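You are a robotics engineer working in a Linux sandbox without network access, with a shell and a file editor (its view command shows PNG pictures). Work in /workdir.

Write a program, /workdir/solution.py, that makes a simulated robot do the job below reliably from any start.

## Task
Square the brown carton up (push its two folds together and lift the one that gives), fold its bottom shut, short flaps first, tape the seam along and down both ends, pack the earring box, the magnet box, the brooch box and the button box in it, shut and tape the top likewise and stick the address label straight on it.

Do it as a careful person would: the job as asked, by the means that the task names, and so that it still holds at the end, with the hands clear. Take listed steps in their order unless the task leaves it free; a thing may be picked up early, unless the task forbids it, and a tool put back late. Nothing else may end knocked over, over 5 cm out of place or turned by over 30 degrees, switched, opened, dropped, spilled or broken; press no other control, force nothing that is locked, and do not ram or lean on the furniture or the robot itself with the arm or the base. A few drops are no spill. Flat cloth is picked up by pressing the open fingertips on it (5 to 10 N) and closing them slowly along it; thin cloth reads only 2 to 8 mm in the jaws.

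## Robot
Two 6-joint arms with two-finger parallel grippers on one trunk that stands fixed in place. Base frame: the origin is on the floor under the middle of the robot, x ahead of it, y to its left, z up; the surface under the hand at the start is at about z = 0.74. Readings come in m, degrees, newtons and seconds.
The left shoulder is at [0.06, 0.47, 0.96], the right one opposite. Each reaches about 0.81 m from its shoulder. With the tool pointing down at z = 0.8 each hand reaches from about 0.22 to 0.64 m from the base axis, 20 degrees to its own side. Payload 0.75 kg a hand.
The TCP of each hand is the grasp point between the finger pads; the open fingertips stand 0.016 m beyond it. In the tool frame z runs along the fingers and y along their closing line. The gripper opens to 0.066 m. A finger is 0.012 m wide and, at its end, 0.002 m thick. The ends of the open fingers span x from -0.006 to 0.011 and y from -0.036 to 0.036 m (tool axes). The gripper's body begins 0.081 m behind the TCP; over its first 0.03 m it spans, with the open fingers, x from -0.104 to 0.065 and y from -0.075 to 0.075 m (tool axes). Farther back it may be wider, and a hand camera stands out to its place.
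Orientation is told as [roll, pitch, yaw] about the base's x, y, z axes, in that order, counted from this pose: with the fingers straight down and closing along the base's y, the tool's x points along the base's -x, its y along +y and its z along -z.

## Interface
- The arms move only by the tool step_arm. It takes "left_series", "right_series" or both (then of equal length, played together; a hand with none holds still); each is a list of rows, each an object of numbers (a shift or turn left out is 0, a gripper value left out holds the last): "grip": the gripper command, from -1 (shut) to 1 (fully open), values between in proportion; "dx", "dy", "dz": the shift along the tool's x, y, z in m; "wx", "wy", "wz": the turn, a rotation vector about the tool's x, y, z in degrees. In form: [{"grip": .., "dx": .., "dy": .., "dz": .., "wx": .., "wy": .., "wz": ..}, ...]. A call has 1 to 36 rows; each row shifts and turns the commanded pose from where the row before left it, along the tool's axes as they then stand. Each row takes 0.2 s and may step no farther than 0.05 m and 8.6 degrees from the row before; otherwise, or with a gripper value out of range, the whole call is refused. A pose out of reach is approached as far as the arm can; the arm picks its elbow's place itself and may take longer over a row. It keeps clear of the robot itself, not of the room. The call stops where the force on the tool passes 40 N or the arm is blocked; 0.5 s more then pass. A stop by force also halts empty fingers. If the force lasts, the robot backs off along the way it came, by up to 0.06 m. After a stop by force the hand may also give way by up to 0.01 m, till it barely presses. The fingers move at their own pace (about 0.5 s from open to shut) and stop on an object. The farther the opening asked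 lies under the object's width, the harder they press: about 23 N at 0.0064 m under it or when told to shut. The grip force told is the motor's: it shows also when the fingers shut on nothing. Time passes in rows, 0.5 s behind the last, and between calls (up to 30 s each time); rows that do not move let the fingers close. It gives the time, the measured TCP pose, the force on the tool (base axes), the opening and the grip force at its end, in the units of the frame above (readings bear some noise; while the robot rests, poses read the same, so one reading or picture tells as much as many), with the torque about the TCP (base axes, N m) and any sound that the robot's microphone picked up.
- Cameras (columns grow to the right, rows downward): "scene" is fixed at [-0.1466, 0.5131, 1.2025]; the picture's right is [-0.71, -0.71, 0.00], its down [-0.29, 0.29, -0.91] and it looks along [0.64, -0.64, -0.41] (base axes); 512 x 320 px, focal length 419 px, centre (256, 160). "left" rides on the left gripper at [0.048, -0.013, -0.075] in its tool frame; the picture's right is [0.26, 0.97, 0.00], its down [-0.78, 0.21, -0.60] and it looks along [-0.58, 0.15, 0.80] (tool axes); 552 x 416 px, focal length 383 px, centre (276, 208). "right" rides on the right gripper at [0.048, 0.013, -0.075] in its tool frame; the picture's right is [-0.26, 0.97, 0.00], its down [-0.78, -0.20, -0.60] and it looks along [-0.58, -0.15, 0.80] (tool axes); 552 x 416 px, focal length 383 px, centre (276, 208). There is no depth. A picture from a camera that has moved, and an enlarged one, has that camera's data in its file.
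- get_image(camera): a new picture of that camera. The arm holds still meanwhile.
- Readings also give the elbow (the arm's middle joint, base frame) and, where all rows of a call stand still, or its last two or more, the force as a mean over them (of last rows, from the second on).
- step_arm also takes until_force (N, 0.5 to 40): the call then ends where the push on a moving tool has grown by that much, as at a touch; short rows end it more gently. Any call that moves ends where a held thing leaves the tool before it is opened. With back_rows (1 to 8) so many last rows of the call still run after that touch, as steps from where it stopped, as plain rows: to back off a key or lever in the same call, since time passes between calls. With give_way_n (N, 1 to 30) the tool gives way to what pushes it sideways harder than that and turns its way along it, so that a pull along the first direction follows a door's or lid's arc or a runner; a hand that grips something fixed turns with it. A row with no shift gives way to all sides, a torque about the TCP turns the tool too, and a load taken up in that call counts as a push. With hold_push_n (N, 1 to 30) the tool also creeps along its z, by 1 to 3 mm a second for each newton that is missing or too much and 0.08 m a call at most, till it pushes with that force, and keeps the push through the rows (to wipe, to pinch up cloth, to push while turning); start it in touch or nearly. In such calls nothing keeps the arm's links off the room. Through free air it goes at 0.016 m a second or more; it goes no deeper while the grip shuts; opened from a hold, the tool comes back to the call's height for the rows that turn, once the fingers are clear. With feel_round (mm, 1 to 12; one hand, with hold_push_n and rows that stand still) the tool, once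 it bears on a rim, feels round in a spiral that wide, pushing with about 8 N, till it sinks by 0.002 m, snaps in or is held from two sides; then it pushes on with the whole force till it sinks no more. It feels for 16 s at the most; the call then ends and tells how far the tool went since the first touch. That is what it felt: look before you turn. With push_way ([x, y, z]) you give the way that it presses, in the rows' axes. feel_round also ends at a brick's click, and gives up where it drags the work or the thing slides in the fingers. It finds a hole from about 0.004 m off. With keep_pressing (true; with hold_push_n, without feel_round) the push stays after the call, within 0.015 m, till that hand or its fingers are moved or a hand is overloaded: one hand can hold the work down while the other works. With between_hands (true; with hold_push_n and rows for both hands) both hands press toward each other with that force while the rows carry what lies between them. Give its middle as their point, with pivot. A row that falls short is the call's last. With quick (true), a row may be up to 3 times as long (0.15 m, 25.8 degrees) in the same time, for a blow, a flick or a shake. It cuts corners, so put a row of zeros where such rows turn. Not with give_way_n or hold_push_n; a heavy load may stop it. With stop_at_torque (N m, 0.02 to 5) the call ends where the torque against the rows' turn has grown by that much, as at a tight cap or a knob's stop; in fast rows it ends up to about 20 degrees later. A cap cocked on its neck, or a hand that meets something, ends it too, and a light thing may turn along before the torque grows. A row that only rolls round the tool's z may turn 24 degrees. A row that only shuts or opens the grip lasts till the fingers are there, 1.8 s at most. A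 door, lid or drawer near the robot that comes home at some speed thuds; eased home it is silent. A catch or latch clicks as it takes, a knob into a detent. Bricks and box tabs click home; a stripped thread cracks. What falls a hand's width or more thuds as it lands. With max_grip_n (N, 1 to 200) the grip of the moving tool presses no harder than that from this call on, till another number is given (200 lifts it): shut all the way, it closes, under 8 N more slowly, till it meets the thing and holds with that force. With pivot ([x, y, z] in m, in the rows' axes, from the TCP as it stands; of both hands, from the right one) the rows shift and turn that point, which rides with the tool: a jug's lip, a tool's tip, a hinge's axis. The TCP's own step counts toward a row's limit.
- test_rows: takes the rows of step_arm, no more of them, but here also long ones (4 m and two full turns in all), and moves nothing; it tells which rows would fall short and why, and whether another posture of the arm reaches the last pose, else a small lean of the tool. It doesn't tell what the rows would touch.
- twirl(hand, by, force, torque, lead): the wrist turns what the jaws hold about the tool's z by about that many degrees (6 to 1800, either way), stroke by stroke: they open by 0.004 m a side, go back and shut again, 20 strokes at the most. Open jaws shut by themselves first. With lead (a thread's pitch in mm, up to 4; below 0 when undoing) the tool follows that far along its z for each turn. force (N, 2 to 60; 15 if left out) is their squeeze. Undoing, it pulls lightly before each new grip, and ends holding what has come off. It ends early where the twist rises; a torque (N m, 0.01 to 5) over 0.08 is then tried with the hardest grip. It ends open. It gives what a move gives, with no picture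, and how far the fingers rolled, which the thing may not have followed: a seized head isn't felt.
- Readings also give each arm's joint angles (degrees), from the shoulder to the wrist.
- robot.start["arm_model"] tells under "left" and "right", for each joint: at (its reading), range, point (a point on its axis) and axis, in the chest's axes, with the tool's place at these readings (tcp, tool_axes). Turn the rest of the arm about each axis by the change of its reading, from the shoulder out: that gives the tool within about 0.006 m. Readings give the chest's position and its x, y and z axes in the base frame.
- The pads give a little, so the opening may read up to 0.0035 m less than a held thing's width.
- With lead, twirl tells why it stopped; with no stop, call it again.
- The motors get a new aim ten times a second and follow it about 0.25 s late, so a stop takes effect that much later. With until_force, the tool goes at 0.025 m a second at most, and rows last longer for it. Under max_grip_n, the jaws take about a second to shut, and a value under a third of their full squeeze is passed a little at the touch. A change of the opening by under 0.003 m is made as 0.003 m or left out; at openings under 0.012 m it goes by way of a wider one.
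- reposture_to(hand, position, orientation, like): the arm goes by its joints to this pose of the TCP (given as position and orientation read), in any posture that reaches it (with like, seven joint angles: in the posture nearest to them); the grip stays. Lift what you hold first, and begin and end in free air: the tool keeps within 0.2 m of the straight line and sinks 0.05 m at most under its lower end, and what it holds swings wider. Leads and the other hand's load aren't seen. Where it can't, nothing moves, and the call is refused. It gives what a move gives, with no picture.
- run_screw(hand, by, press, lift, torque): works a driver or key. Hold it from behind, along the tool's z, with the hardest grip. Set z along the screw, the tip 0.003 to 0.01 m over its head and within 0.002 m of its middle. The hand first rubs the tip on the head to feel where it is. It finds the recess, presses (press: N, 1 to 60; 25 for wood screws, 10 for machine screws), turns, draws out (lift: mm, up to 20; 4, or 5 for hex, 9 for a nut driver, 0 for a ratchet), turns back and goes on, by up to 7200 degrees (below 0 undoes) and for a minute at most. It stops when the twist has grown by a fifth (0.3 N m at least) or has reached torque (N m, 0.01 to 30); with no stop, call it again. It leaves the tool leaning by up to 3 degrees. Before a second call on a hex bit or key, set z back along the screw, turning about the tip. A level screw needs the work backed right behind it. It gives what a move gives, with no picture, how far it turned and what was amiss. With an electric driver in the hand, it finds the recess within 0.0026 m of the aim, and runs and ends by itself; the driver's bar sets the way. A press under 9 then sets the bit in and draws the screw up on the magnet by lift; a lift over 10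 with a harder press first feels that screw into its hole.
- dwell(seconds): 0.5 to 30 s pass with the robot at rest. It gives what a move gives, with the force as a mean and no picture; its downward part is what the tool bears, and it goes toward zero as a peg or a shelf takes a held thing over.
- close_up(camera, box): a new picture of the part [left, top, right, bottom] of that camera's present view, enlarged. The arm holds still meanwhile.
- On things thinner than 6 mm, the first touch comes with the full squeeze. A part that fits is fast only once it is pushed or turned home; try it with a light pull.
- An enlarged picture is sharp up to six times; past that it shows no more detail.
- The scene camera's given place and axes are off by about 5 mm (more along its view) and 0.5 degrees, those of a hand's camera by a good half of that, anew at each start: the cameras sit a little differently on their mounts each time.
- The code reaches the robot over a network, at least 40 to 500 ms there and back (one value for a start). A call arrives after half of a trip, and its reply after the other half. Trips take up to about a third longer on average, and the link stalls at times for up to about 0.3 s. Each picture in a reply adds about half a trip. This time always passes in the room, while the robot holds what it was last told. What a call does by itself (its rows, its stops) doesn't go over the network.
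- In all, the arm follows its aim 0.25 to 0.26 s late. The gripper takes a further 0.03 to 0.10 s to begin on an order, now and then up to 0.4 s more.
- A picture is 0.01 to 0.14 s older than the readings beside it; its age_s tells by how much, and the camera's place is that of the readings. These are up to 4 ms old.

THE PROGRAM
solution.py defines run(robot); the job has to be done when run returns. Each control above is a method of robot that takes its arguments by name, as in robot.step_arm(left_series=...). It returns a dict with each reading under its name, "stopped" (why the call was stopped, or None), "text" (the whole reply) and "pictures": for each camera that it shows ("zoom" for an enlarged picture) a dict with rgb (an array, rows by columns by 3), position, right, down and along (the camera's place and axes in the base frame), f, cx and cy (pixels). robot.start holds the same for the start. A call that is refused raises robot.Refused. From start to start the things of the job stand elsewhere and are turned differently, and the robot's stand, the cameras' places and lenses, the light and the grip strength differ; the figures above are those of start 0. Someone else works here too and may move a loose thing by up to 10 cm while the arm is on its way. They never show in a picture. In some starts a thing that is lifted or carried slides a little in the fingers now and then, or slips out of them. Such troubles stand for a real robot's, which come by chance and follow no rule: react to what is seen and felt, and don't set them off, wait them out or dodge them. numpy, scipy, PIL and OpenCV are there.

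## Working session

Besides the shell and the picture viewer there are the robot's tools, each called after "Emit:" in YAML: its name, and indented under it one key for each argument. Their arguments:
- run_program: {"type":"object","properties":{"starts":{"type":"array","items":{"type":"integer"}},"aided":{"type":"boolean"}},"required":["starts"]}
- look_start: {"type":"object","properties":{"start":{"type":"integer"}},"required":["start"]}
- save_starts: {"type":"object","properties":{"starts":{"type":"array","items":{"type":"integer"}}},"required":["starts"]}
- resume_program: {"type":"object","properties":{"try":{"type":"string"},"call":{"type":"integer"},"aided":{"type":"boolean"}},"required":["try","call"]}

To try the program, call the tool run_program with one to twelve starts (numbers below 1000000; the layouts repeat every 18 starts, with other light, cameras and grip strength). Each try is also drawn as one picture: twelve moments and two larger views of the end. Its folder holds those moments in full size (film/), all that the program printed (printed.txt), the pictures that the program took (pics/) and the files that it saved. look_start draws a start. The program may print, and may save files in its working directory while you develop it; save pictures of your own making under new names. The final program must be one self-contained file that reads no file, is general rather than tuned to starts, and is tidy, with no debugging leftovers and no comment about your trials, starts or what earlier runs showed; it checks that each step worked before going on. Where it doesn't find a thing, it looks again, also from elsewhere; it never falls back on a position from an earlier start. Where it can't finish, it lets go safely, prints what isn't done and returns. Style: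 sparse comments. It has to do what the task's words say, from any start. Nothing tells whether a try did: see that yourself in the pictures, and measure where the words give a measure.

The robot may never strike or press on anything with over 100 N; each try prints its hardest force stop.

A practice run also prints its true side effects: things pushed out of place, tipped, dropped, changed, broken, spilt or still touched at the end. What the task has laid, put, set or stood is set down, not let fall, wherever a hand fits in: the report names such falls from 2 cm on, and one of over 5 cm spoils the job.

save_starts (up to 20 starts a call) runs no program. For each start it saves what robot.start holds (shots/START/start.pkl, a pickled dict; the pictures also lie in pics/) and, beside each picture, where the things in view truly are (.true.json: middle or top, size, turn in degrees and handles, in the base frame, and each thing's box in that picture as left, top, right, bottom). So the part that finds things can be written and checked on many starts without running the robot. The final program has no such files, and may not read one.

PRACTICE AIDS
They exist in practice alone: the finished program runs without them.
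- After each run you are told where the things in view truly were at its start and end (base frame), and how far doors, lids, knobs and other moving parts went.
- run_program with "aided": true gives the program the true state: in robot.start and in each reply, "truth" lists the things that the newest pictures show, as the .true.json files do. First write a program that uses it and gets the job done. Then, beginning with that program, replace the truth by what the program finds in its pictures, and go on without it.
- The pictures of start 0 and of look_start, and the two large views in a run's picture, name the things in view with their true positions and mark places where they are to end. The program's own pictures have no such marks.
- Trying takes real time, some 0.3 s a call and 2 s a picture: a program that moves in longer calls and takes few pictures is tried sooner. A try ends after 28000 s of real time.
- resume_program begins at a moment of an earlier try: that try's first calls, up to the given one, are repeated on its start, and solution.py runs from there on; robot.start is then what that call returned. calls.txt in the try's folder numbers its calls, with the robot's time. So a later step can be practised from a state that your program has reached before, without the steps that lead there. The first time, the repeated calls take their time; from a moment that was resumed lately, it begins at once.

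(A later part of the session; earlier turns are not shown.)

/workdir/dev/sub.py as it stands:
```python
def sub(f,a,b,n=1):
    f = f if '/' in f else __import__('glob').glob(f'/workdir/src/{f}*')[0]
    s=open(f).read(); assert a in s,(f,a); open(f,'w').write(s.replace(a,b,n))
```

```bash
cd /workdir; PYTHONPATH=dev python3 - <<'EOF'
from sub import sub
sub('45', "last = [(-0.09, top, 45), (-0.104, top, 40)]", "last = [(-0.09, top, 45), (-0.104, top, 39)]")
sub('45', "around = [(0.005 - end, top + 0.003, 39), (-end - 0.009, 0.01, 38), (-end - 0.006, -0.01, 38)]", "around = [(0.005 - end, top + 0.003, 35), (-end - 0.009, 0.01, 31), (-end - 0.006, -0.01, 28)]")
sub('45', "down = [(-end, z, 38) for z", "down = [(-end, z, 28) for z")
sub('45', "min(40 + 3 * k, 60)", "min(31 + 3 * k, 60)")
EOF
cat src/30_see.py
```

```text
# ---------------------------------------------------------------- looking

class Seer(Mover):
    """Keeps track of where the things are."""
    LYING, HELD, UNMOVED = (0.02, 0.02, 0.0025, 0.8, 0.8, 12), (0.008, 0.002, 0.008, 1.2, 8, 1.2), (0.002, 0.002, 0.0015, 0.5, 0.5, 1)

    def explore(self):
        views, landmarks = survey(self)
        self.things['leaflet'] = find_leaflet(landmarks)
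        self.swing(**{hand: self.home(hand) for hand in HANDS}, rest=1)
        views.append(self.look('scene'))
        self.tables = {name: table_colour([v for v in views if v.name == name]) for name in (*HANDS, 'scene')}
        self.take_stock([classify(v, self.tables[v.name]) for v in views])

    def take_stock(self, views):
        foot = self.things['leaflet'].pose
        self.depth = float(np.clip((foot @ vec(0, -0.13 - foot.p[1], 0))[0] - 0.19, 0.385, 0.44))
        models = {'feeder': Thing(flat(0, 0, 0), FEEDER), 'gun': Thing(flat(0, 0, 0, TABLE + 0.029), GUN),
                  'carton': Carton(Pose(0 * Z)).resting(0, 0, -90, 90), **{name: Box(name, flat(0, 0, 0)) for name in BOXES}}
        for name, model in models.items():
            yaws = np.arange(-54, 55, 6) if name == 'carton' else np.arange(0, 360, 10)
            fit = self.best_fit(name, likely_places(model, views, (0.47, -0.12), (0.24, 0.55), yaws, 4), views, self.LYING)
            self.things[name] = fit.thing
            if not fit.sure:
                self.observe(name)
        self.gun_home = self.things['gun'].pose
        self.edge = self.find_edge([v for v in views if v.pose.p[0] > 0.27 and v.name != 'scene'])

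    def find_edge(self, views):
        """Where the table's colour begins, on the near side."""
        spots = np.stack(np.meshgrid(np.arange(0.185, 0.34, 0.002), np.arange(-0.4, 0.34, 0.01), TABLE, indexing='ij'), -1)[:, :, 0]
        rises, things = 0, self.around('robot')
        for view in views:
            seen = view.shows(spots) & (things.distance(spots.reshape(-1, 3)).reshape(spots.shape[:2]) > 0.012)
            bare = view.tint('table', view.project(spots))
            rises = rises + ((bare[6:] - bare[:-6]) * seen[6:] * seen[:-6]).sum(1)
        return spots[3 + np.argmax(ndimage.gaussian_filter1d(rises, 1.5)), 0, 0]

    def holder(self, name):
        return next((arm for arm in self.arms.values() if arm.load and arm.load[0] == name), None)

    def known(self, name):
        arm = self.holder(name)
        return arm.load[1].at(arm.now @ arm.load[1].pose) if arm else self.things[name]

    def around(self, name):
        names = [*self.things, *(arm.load[0] for arm in self.arms.values() if arm.load)]
        return Solid([b for other in names if other not in (name, 'table', 'beyond') for b in self.known(other).blocks()])

    def best_fit(self, name, guesses, views, spread, angles=()):
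        others, arm = self.around(name), self.holder(name)
        if arm:
            guesses = [guess.changed(np.r_[slid, 0, slid, 0, swing, 0, 0 * guess.angles], arm.now)
                       for guess, slid, swing in product(guesses, (0, -0.013, 0.013), (0, -9, 9))]
        fit = max((Fit(guess, views, others, np.r_[spread, guess.play], arm and arm.now) for guess in guesses), key=lambda fit: fit.score)
        for k in np.flatnonzero(fit.thing.play > 10):
            if fit.missed(k) or k in angles:
                trials = range(-45, 56, 25) if k % 2 else range(-5, 96, 25) if k else range(3, 104, 20)
                bent = [fit.thing.changed(np.eye(len(fit.spread))[6 + k] * (to - fit.thing.angles[k])) for to in trials]
                fits = [fit] + [Fit(guess, views, others, fit.spread) for guess in bent]
                fit = max(fits, key=lambda f: f.evidence(k) + 2 * (f is fits[0]) - 9 * (k % 2 and f.thing.angles[k] > 70))
        return fit

    def glance(self, thing, margin, cameras=(*HANDS, 'scene')):
        """Pictures from those cameras that face the thing as they stand."""
        views = []
        for name in cameras:
            camera = self.scene if name == 'scene' else self.arms[name].camera
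            if name != 'scene':
                camera.pose = self.arms[name].now @ self.arms[name].lens
            points = thing.outline()[camera.shows(thing.outline())]
            if len(points) > 1 and thing.faces(camera.pose.p):
                pixels, pad = camera.project(points), camera.f * margin / camera.depth(points).mean()
                half = ((np.ptp(pixels, axis=0) / 2 + pad) / camera.size).max() * camera.size
                half = np.clip(half, camera.size / 12, camera.size / 2)
                middle = np.clip((pixels.min(0) + pixels.max(0)) / 2, half, camera.size - half)
                view = self.look(name, np.r_[middle - half, middle + half] if half[0] < 0.4 * camera.size[0] else None)
                views.append(classify(view, self.tables[name]))
        return views

    def look_at(self, thing, seen, size=None):
        """Brings the camera of a free hand to see the thing from a new side; gives that hand."""
        point, size = thing.middle.p, size or np.ptp(thing.outline(), axis=0).max()
        used = [unit(v.pose.p - point) for v in seen]
        screens = Solid([b for t in self.things.values() for b in t.blocks() if t.middle.apart(thing.middle)[0] > 0.02 or size < 0.1])

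        def way(hand, azimuth, rise, far, roll):
            back, other = spin(2, azimuth) @ spin(1, -rise) @ X, self.arms[HANDS[1 - HANDS.index(hand)]]
            line = point + np.outer(np.linspace(0.05, far, 8), back)
            if thing.face is not None and back @ thing.face < 0.5:
                return None
            if between((line, 0), [part[:35] for part in other.body(other.q)]).min() > 0.02 and screens.depth(line[-1], (point + 0.02 * Z - line[-1])[None])[0] > 0.9:
                R = spin(2, azimuth) @ spin(1, -90 - rise) @ spin(2, roll) @ spin(0, -8)
                return {hand: [Pose(line[-1], R) @ self.arms[hand].lens.inv]}

        options = [(0.5 * max([0] + [u @ spin(2, azimuth) @ spin(1, -rise) @ X for u in used]) ** 4 + abs(rise - 55) / 250 + 0.1 * bool(more),
                    hand, azimuth, rise, 0.2 + 0.5 * size + more, roll)
                   for hand in HANDS if not self.arms[hand].load
                   for azimuth, rise, more, roll in product(range(0, 360, 30), (-5, 15, 35) if point[2] > 1.02 else (35, 55, 75),
                                                             (0, -0.04, 0.06), range(0, 360, 60))]
        platform = Thing(Pose(0 * Z), [((-0.4, -0.7, 0), (0.2, 0.7, 0.92))])
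        chosen = self.choose(way, options, 0.066, instead={'platform': platform}, beside=None, enough=0.7)
        if chosen:
            (hand, *_), tracks = chosen
            self.travel(hand, tracks[hand][0], 0.066)
            return [hand]
        return []

    def unmoved(self, name):
        """Looks without moving, and tells whether the thing is still where it is thought to be."""
        thing = self.things[name]
        fit = Fit(thing, self.glance(thing, 0.03), self.around(name), np.r_[self.UNMOVED, np.minimum(thing.play, 3)], reach=0.01)
        if fit.agreement > 0.5 and np.abs(fit.thing.corner_points() - thing.corner_points()).max() < 0.012:
            self.things[name] = fit.thing
            return True
        return False

    def review(self):
        """One look over the table; what someone has moved is found anew."""
        view = classify(self.look('scene'), self.tables['scene'])
        for name in self.things.keys() & {'carton', 'gun', 'feeder', *BOXES}:
            thing = self.things[name]
            fit = Fit(thing, [view], self.around(name), np.r_[self.UNMOVED, np.minimum(thing.play, 3)], reach=0.01)
            if len(fit.hits) > 9 and fit.hits.mean() < 0.2:
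                with suppress(Trouble):
                    self.follow(name)

    def follow(self, name):
        before = self.things[name].pose
        self.observe(name)
        if name == 'gun':
            self.gun_home = self.things[name].pose @ before.inv @ self.gun_home

    def contains(self, name):
        """Whether the colour of that box shows inside the open carton."""
        carton = self.things['carton']
        inside = Thing(carton.lid - 0.06 * Z, [((-0.1, -0.07, 0), (0.1, 0.07, 0))])
        inside.face, spots, walls = Z, inside.blocks()[0].points(0.005), Solid(carton.blocks())
        views, cameras = [], HANDS
        for attempt in range(3):
            for view in self.glance(inside, 0.02, cameras):
                shown = spots[view.shows(spots) & (walls.depth(view.pose.p, spots - view.pose.p) > 1)]
                if len(shown) and (view.tint(name, view.project(shown)) > 0.6).sum() > 15:
                    return True
                views.append(view)
            cameras = attempt < 2 and self.look_at(inside, views)
        return False

    def check_grip(self, name):
        """Notes how a held thing has slid in the fingers, if that shows without moving."""
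        fit = self.best_fit(name, [self.known(name)], self.glance(self.known(name), 0.02, [self.holder(name).name, 'scene']), self.HELD)
        if fit.agreement > 0.6:
            self.hold(self.holder(name).name, name, fit.thing)

    def observe(self, name, others=(), angles=()):
        """Finds the thing anew, moving free hands to see it if need be; others are further guesses."""
        arm, thing = self.holder(name), self.known(name)
        spread, views = self.HELD if arm else self.LYING, self.glance(thing, 0.04)
        for attempt in range(7):
            fit = self.best_fit(name, [thing, *others], views, spread, angles)
            if views and not arm and (fit.agreement < 0.65 or not fit.sure):
                guesses = [place for shape in [thing, *others, *thing.tumbles() * (attempt > 1)] for place in
                           likely_places(shape, views, thing.middle.p, 0.12 + 0.05 * attempt, np.arange(-90, 90, 10) * (1 + (attempt > 2)), 2)]
                fit = self.best_fit(name, [fit.thing, *guesses], views, spread, angles)
            if fit.blur < 0.0026 + 0.0004 * attempt and all(fit.doubt[6 + k] < 5 or attempt > 2 for k in angles):
                if arm:
                    self.hold(arm.name, name, fit.thing)
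                else:
                    self.things[name] = fit.thing
                return
            aim = fit.thing if fit.agreement > 0.5 else thing
            views += self.glance(aim, 0.15, self.look_at(aim, views, size=0.3 if attempt > 2 else None) + ['scene'] * (not arm))
        raise Trouble(f'the {name} is not to be seen')

    def hold(self, hand, name, thing):
        arm = self.arms[hand]
        self.things.pop(name, None)
        arm.load = name, thing.at(arm.now.inv @ thing.pose)
        arm.held = np.vstack([b.spheres() for b in arm.load[1].blocks()])


def find_leaflet(landmarks):
    """The leaflet leans back at the table's far side, and its print yields many landmarks."""
    x, y, z = landmarks[(landmarks[:, 2] > TABLE + 0.085) & (landmarks[:, 0] > 0.55) & (landmarks[:, 1] < 0.2)].T
    feet = x - (z - TABLE) * np.tan(np.radians(30))
    foot, slope = max(product(np.arange(0.5, 0.75, 0.002), np.arange(-0.3, 0.3, 0.01)),
                      key=lambda line: np.exp(-((feet - line[0] + line[1] * y) / 0.004) ** 2).sum())
    on = np.abs(feet - foot + slope * y) < 0.006
    if on.sum() < 12:
        raise Trouble('the leaflet is not to be seen')
    middle = np.percentile(y[on], 97) - 0.195
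    return leaflet(flat(foot - slope * middle, middle, np.degrees(np.arctan(slope))))
```

```bash
cd /workdir; cat src/25_fit.py
```

```text
# ---------------------------------------------------------------- fitting models to pictures

# Logarithms of red and blue over green, and the range of brightness, all against the table's.
TINTS = [('table', 0, 0, -1.3, 0.7), ('grey', -0.02, 0.1, -0.7, 9), ('black', -0.02, 0.06, -9, -1.0),
         ('slate', -0.11, 0.17, -9, -0.5), ('paper', 0.03, 0.17, 0.1, 9), ('brown', 0.13, -0.16, -9, 9),
         ('brown', 0.2, -0.27, -9, 9), ('orange', 0.33, -0.55, -9, 9), ('red', 0.9, 0.03, -9, 9),
         ('earring box', 0.28, 0.22, -9, 9), ('earring box', 0.38, 0.13, -9, 9), ('magnet box', -0.7, 0.1, -9, 9),
         ('magnet box', -1.1, 0.14, -9, 9), ('brooch box', 0.11, -0.75, -9, 9), ('brooch box', 0.14, -1.05, -9, 9),
         ('button box', 0.23, 0.63, -9, 9)]


def chroma(view):
    r, g, b = np.moveaxis(np.log(cv2.GaussianBlur(view.rgb.astype(np.float32), (0, 0), 0.8) + 4), 2, 0)
    return np.dstack([r - g, b - g, g])


def table_colour(views):
    """The commonest colour on the table, unless that is the carton's."""
    spots = np.array(list(product(np.arange(0.31, 0.57, 0.008), np.arange(-0.6, 0.35, 0.008), [TABLE])))
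    seen = np.vstack([v.sample(chroma(v), v.project(spots[v.shows(spots)])) for v in views if v.shows(spots).any()])
    seen = seen[seen[:, 2] > np.percentile(seen[:, 2], 90) - 0.8]
    counts = np.sqrt(ndimage.gaussian_filter(np.histogram2d(seen[:, 0], seen[:, 1], 120, [(-0.6, 0.6)] * 2)[0], 1.5))
    peak = np.unravel_index((counts + 0.7 * np.roll(counts, (-13, 16), (0, 1))).argmax(), counts.shape)
    return np.median(seen[np.linalg.norm(seen[:, :2] - (vec(*peak) * 0.01 - 0.595), axis=1) < 0.05], 0)


def classify(view, table):
    """Gives the view a map for each tint, of how surely each pixel has it."""
    a, b, light = np.moveaxis(chroma(view) - table.astype(np.float32), 2, 0)
    plain = light[(np.hypot(a, b) < 0.035) & (light > -0.8)]
    blur = 0.04 + 2 * np.exp(-light - np.float32(table[2]))
    light = light - (np.median(plain) if len(plain) > 2000 else 0)
    likely = [np.exp(-(np.hypot(a - ta, b - tb) + 0.25 * np.abs(light - np.clip(light, low, high))) / blur * 3)
              for _, ta, tb, low, high in TINTS]
    total, maps = sum(likely) + np.exp(-0.9 / blur), {}
    for (name, *_), share in zip(TINTS, likely):
        maps[name] = maps.get(name, 0) + share / total
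    maps.update(brown=maps['brown'] + maps['orange'], orange=0.6 * maps['brown'] + maps['orange'] + maps['red'],
                white=maps['paper'] + maps['grey'])
    view.tints = {name: cv2.convertScaleAbs(share, alpha=255) for name, share in maps.items()}
    return view


def likely_places(thing, views, centre, radius, yaws, count):
    """Twins of the thing, shifted and turned on the level, that lie best within its colours in all views."""
    blocks, cell = [b for b in thing.blocks() if b.tint], 0.008
    spacing = max(0.015, np.ptp(thing.corner_points(), axis=0).max() / 8)
    reach = np.linalg.norm(thing.corner_points() - thing.middle.p, axis=1).max() + cell
    ticks = [np.arange(c - r - reach, c + r + reach, cell) for c, r in zip(centre, np.broadcast_to(radius, 2))]
    first = int(reach / cell)
    score = np.zeros((len(yaws), len(ticks[0]) - 2 * first, len(ticks[1]) - 2 * first))
    for tint in {b.tint for b in blocks}:
        points = np.vstack([b.pose.p + 0.8 * (b.points(spacing) - b.pose.p) for b in blocks if b.tint == tint])
        layers, layer = np.unique(np.round(points[:, 2] / 0.012), return_inverse=True)
        grid = np.stack(np.meshgrid(*ticks, layers * 0.012, indexing='ij'), -1)
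        votes = sum(v.shows(grid) * (v.tint(tint, at) - v.tint('table', at) - 0.5 * v.tint('grey', at))
                    for v in views for at in [v.project(grid)])
        votes = np.tanh(votes / max(len(views) / 3, 1.5)) / len(points)
        for total, yaw in zip(score, yaws):
            offsets = np.round((points - thing.middle.p) @ spin(2, yaw).T / cell).astype(int) + first
            for (i, j, _), k in zip(offsets, layer):
                total += votes[i:i + total.shape[0], j:j + total.shape[1], k]
    peaks = np.argwhere(score == ndimage.maximum_filter(score, (3, 5, 5), mode='nearest'))
    return [thing.changed(np.r_[vec(ticks[0][i + first], ticks[1][j + first]) - thing.middle.p[:2], 0, 0, 0, yaws[k], 0 * thing.angles])
            for k, i, j in peaks[np.argsort(-score[tuple(peaks.T)])[:count]]]


class Fit:
    """Draws the outline of a thing onto the edges in the views; spread is how far each freedom may be off."""
    LINE = np.arange(-18, 19)

    def __init__(self, thing, views, others, spread, frame=None, reach=0.024):
        self.thing, self.views, self.others, self.spread, self.frame = thing, views, others, np.asarray(spread, float), frame
        self.moved = np.zeros(len(self.spread))
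        blocks, rim = thing.blocks(), []
        spacing = np.clip(np.ptp(thing.corner_points(), axis=0).max() / 22, 0.007, 0.013)
        for (k, block), a, s, t in product(enumerate(blocks), range(3), (-1, 1), (-1, 1)):
            along, u, v = np.roll(np.eye(3), -a, 0) * [[1], [s], [t]]
            n = round(2 * block.half[a] / spacing) * bool(block.tint)
            rim += [(k, (along * ((2 * i + 1) / n - 1) + u + v) * block.half, along, u, v) for i in range(n)]
        self.part, self.rim = np.array([r[0] for r in rim]), np.array([r[1:] for r in rim])
        self.tints = np.array([b.tint or '' for b in blocks])
        self.doubt, self.hits, self.seen_part = self.spread, np.zeros(0), np.zeros(0)
        for share in (1, 0.65, 0.4, 0.25, 0, 0) if views else ():
            self.improve(max(share * reach, 0.004))
        self.agreement, self.score = self.hits.sum() / (len(self.hits) + 4), (self.hits - 0.4).sum()
        size = np.ptp(thing.corner_points(), axis=0).max()
        self.blur = max(*self.doubt[:3], *np.radians(self.doubt[3:6]) * size / 2) if self.agreement > 0.55 else np.inf
        self.sure = self.blur < 0.0026

    def missed(self, angle):
        """Whether the parts of a carton that this angle bends are in view but not where they should be."""
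        hits = self.hits[np.isin(self.seen_part, Carton.bent_by(angle))]
        return len(hits) > 3 and hits.mean() < 0.55

    def evidence(self, angle):
        """Counts for these parts their edges, and their colour where they stand out from the rest."""
        own, blocks = Carton.bent_by(angle), self.thing.blocks()
        points = np.vstack([blocks[k].pose.p + 0.85 * (blocks[k].points(0.02) - blocks[k].pose.p) for k in own])
        rest, total = Solid([b for k, b in enumerate(blocks) if k not in own]), (self.hits[np.isin(self.seen_part, own)] - 0.4).sum()
        for view in self.views:
            eye = view.pose.p
            alone = points[view.shows(points) & np.isinf(rest.depth(eye, points - eye)) & (self.others.depth(eye, points - eye) > 1)]
            total += 20 * (view.tint('brown', view.project(alone)) - 0.7).sum() / len(points)
        return total

    def placed(self, thing):
        solid = Solid(thing.blocks())
        rim = self.rim @ np.swapaxes(solid.R[self.part], 1, 2)
        rim[:, 0] += solid.p[self.part]
        return np.moveaxis(rim, 1, 0)

    def edges(self, view, reach, points, along, u, v):
        """For the outline's points in view: index, outward way, offset of the picture's edge, its strength and the pixel size."""
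        rays, blocks, eye = points - view.pose.p, self.thing.blocks(), view.pose.p
        index = np.flatnonzero(((u * rays).sum(1) * (v * rays).sum(1) < 0) & view.shows(points))
        out = np.cross(rays[index], along[index])
        out *= np.sign((out * (u + v)[index]).sum(1, keepdims=True)) / np.linalg.norm(out, axis=1, keepdims=True)
        far, tints = np.linalg.norm(rays[index], axis=1), self.tints[self.part[index]]
        front = np.minimum(Solid(blocks).depth(eye, rays[index] + 0.0003 * out), self.others.depth(eye, rays[index] - 0.002 * out))
        behind = np.full(len(index), np.inf)
        for tint in set(tints):
            alike = Solid([b for b in blocks if b.tint == tint])
            behind[tints == tint] = np.minimum(*(alike.depth(eye, (rays[index] + past * out)[tints == tint]) for past in (0.0006, 0.0045)))
        keep = ((front - 1) * far > -0.004) & ((behind - 1) * far > 0.02)
        index, out, tints, outer = index[keep], out[keep], tints[keep], np.isinf(behind[keep])
        pixel = view.depth(points[index]) / view.f
        step = np.maximum(reach / 14, 0.6 * pixel)
        line = points[index, None] + (step[:, None] * self.LINE)[..., None] * out[:, None]
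        pixels = view.project(line)
        own = np.zeros(pixels.shape[:2])
        for tint in set(tints):
            own[tints == tint] = view.tint(tint, pixels[tints == tint])
        inside, outside = (sum(own[:, 4 + k:own.shape[1] - 4 + k] for k in ks) / 3 for ks in ((-4, -3, -2), (2, 3, 4)))
        colour = view.sample(view.rgb, pixels).astype(float)
        slope = np.linalg.norm(colour[:, 5:-3] - colour[:, 3:-5], axis=2)
        contrast = slope / (slope + 0.3 * colour[:, 4:-4].mean(2) + 8)
        seen = ndimage.minimum_filter1d(view.shows(line), 9, axis=1)[:, 4:-4]
        strength = seen * np.where(outer[:, None], np.maximum(inside - outside, 0) * (0.5 + contrast), inside * contrast)
        best = (strength * (1 - (self.LINE[4:-4] / 20) ** 2)).argmax(1)
        near = (np.abs(np.arange(slope.shape[1]) - best[:, None]) <= 2) * slope ** 4 + 1e-9
        offset = near @ self.LINE[4:-4] / near.sum(1) * step
        keep = seen[:, 14]
        return index[keep], out[keep], offset[keep], np.clip(strength.max(1) * 2.5 - 0.5, 0, 1)[keep], pixel[keep]

    def improve(self, reach):
        thing, free, frame = self.thing, len(self.spread), self.frame or Pose(self.thing.middle.p)
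        rim = self.placed(thing)
        bends = [self.placed(thing.changed(row))[0] - rim[0] if spread > 0.5 else 0 * rim[0]
                 for row, spread in zip(np.eye(free)[6:], self.spread[6:])]
        rows, offsets, strengths, noises, parts = [], [], [], [], []
        for k, view in enumerate(self.views):
            index, out, offset, strength, pixel = self.edges(view, reach, *rim)
            shifts = np.zeros((len(index), len(self.views), 3))
            shifts[:, k] = out
            rows.append(np.column_stack([out @ frame.R, np.radians(np.cross(rim[0][index] - frame.p, out)) @ frame.R,
                                         *[(bend[index] * out).sum(1) for bend in bends], shifts.reshape(len(index), 3 * len(self.views))]))
            offsets.append(offset), strengths.append(strength), noises.append(np.hypot(0.0008, 0.7 * pixel)), parts.append(self.part[index])
        J, offset, strength, noise, self.seen_part = map(np.concatenate, (rows, offsets, strengths, noises, parts))
        # Each view may be off as a whole, the more the farther away it is.
        spread = np.r_[self.spread, np.repeat([0.0006 + 0.002 * min(norm(v.pose.p - thing.middle.p), 0.5) for v in self.views], 3)]
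        step, miss = 0, offset
        for scale in (0.6, 0.4, 0.25, 0.15, 0.15):
            weight = strength / (1 + (miss / np.maximum(scale * reach, noise)) ** 2) ** 2 / (2 * noise) ** 2
            covariance = np.linalg.inv(J.T * weight @ J + np.diag(spread ** -2))
            step = covariance @ (J.T @ (weight * offset) - np.pad(self.moved, (0, len(spread) - free)) / spread ** 2)
            miss = offset - J @ step
        self.thing, self.moved = thing.changed(step[:free], frame), self.moved + step[:free]
        self.doubt = np.sqrt(np.diag(covariance))[:free]
        self.hits = (np.abs(miss) < 2 * noise) * np.minimum(2 * strength, 1)
```

```bash
cd /workdir && wc -l src/*.py
```

```text
   191 src/10_core.py
   291 src/12_robot.py
   221 src/13_things.py
   181 src/14_plan.py
   157 src/20_calib.py
   172 src/25_fit.py
   194 src/30_see.py
   319 src/40_job.py
   172 src/42_square.py
   206 src/45_tape.py
    90 src/48_label.py
   108 src/49_work.py
  2302 total
```

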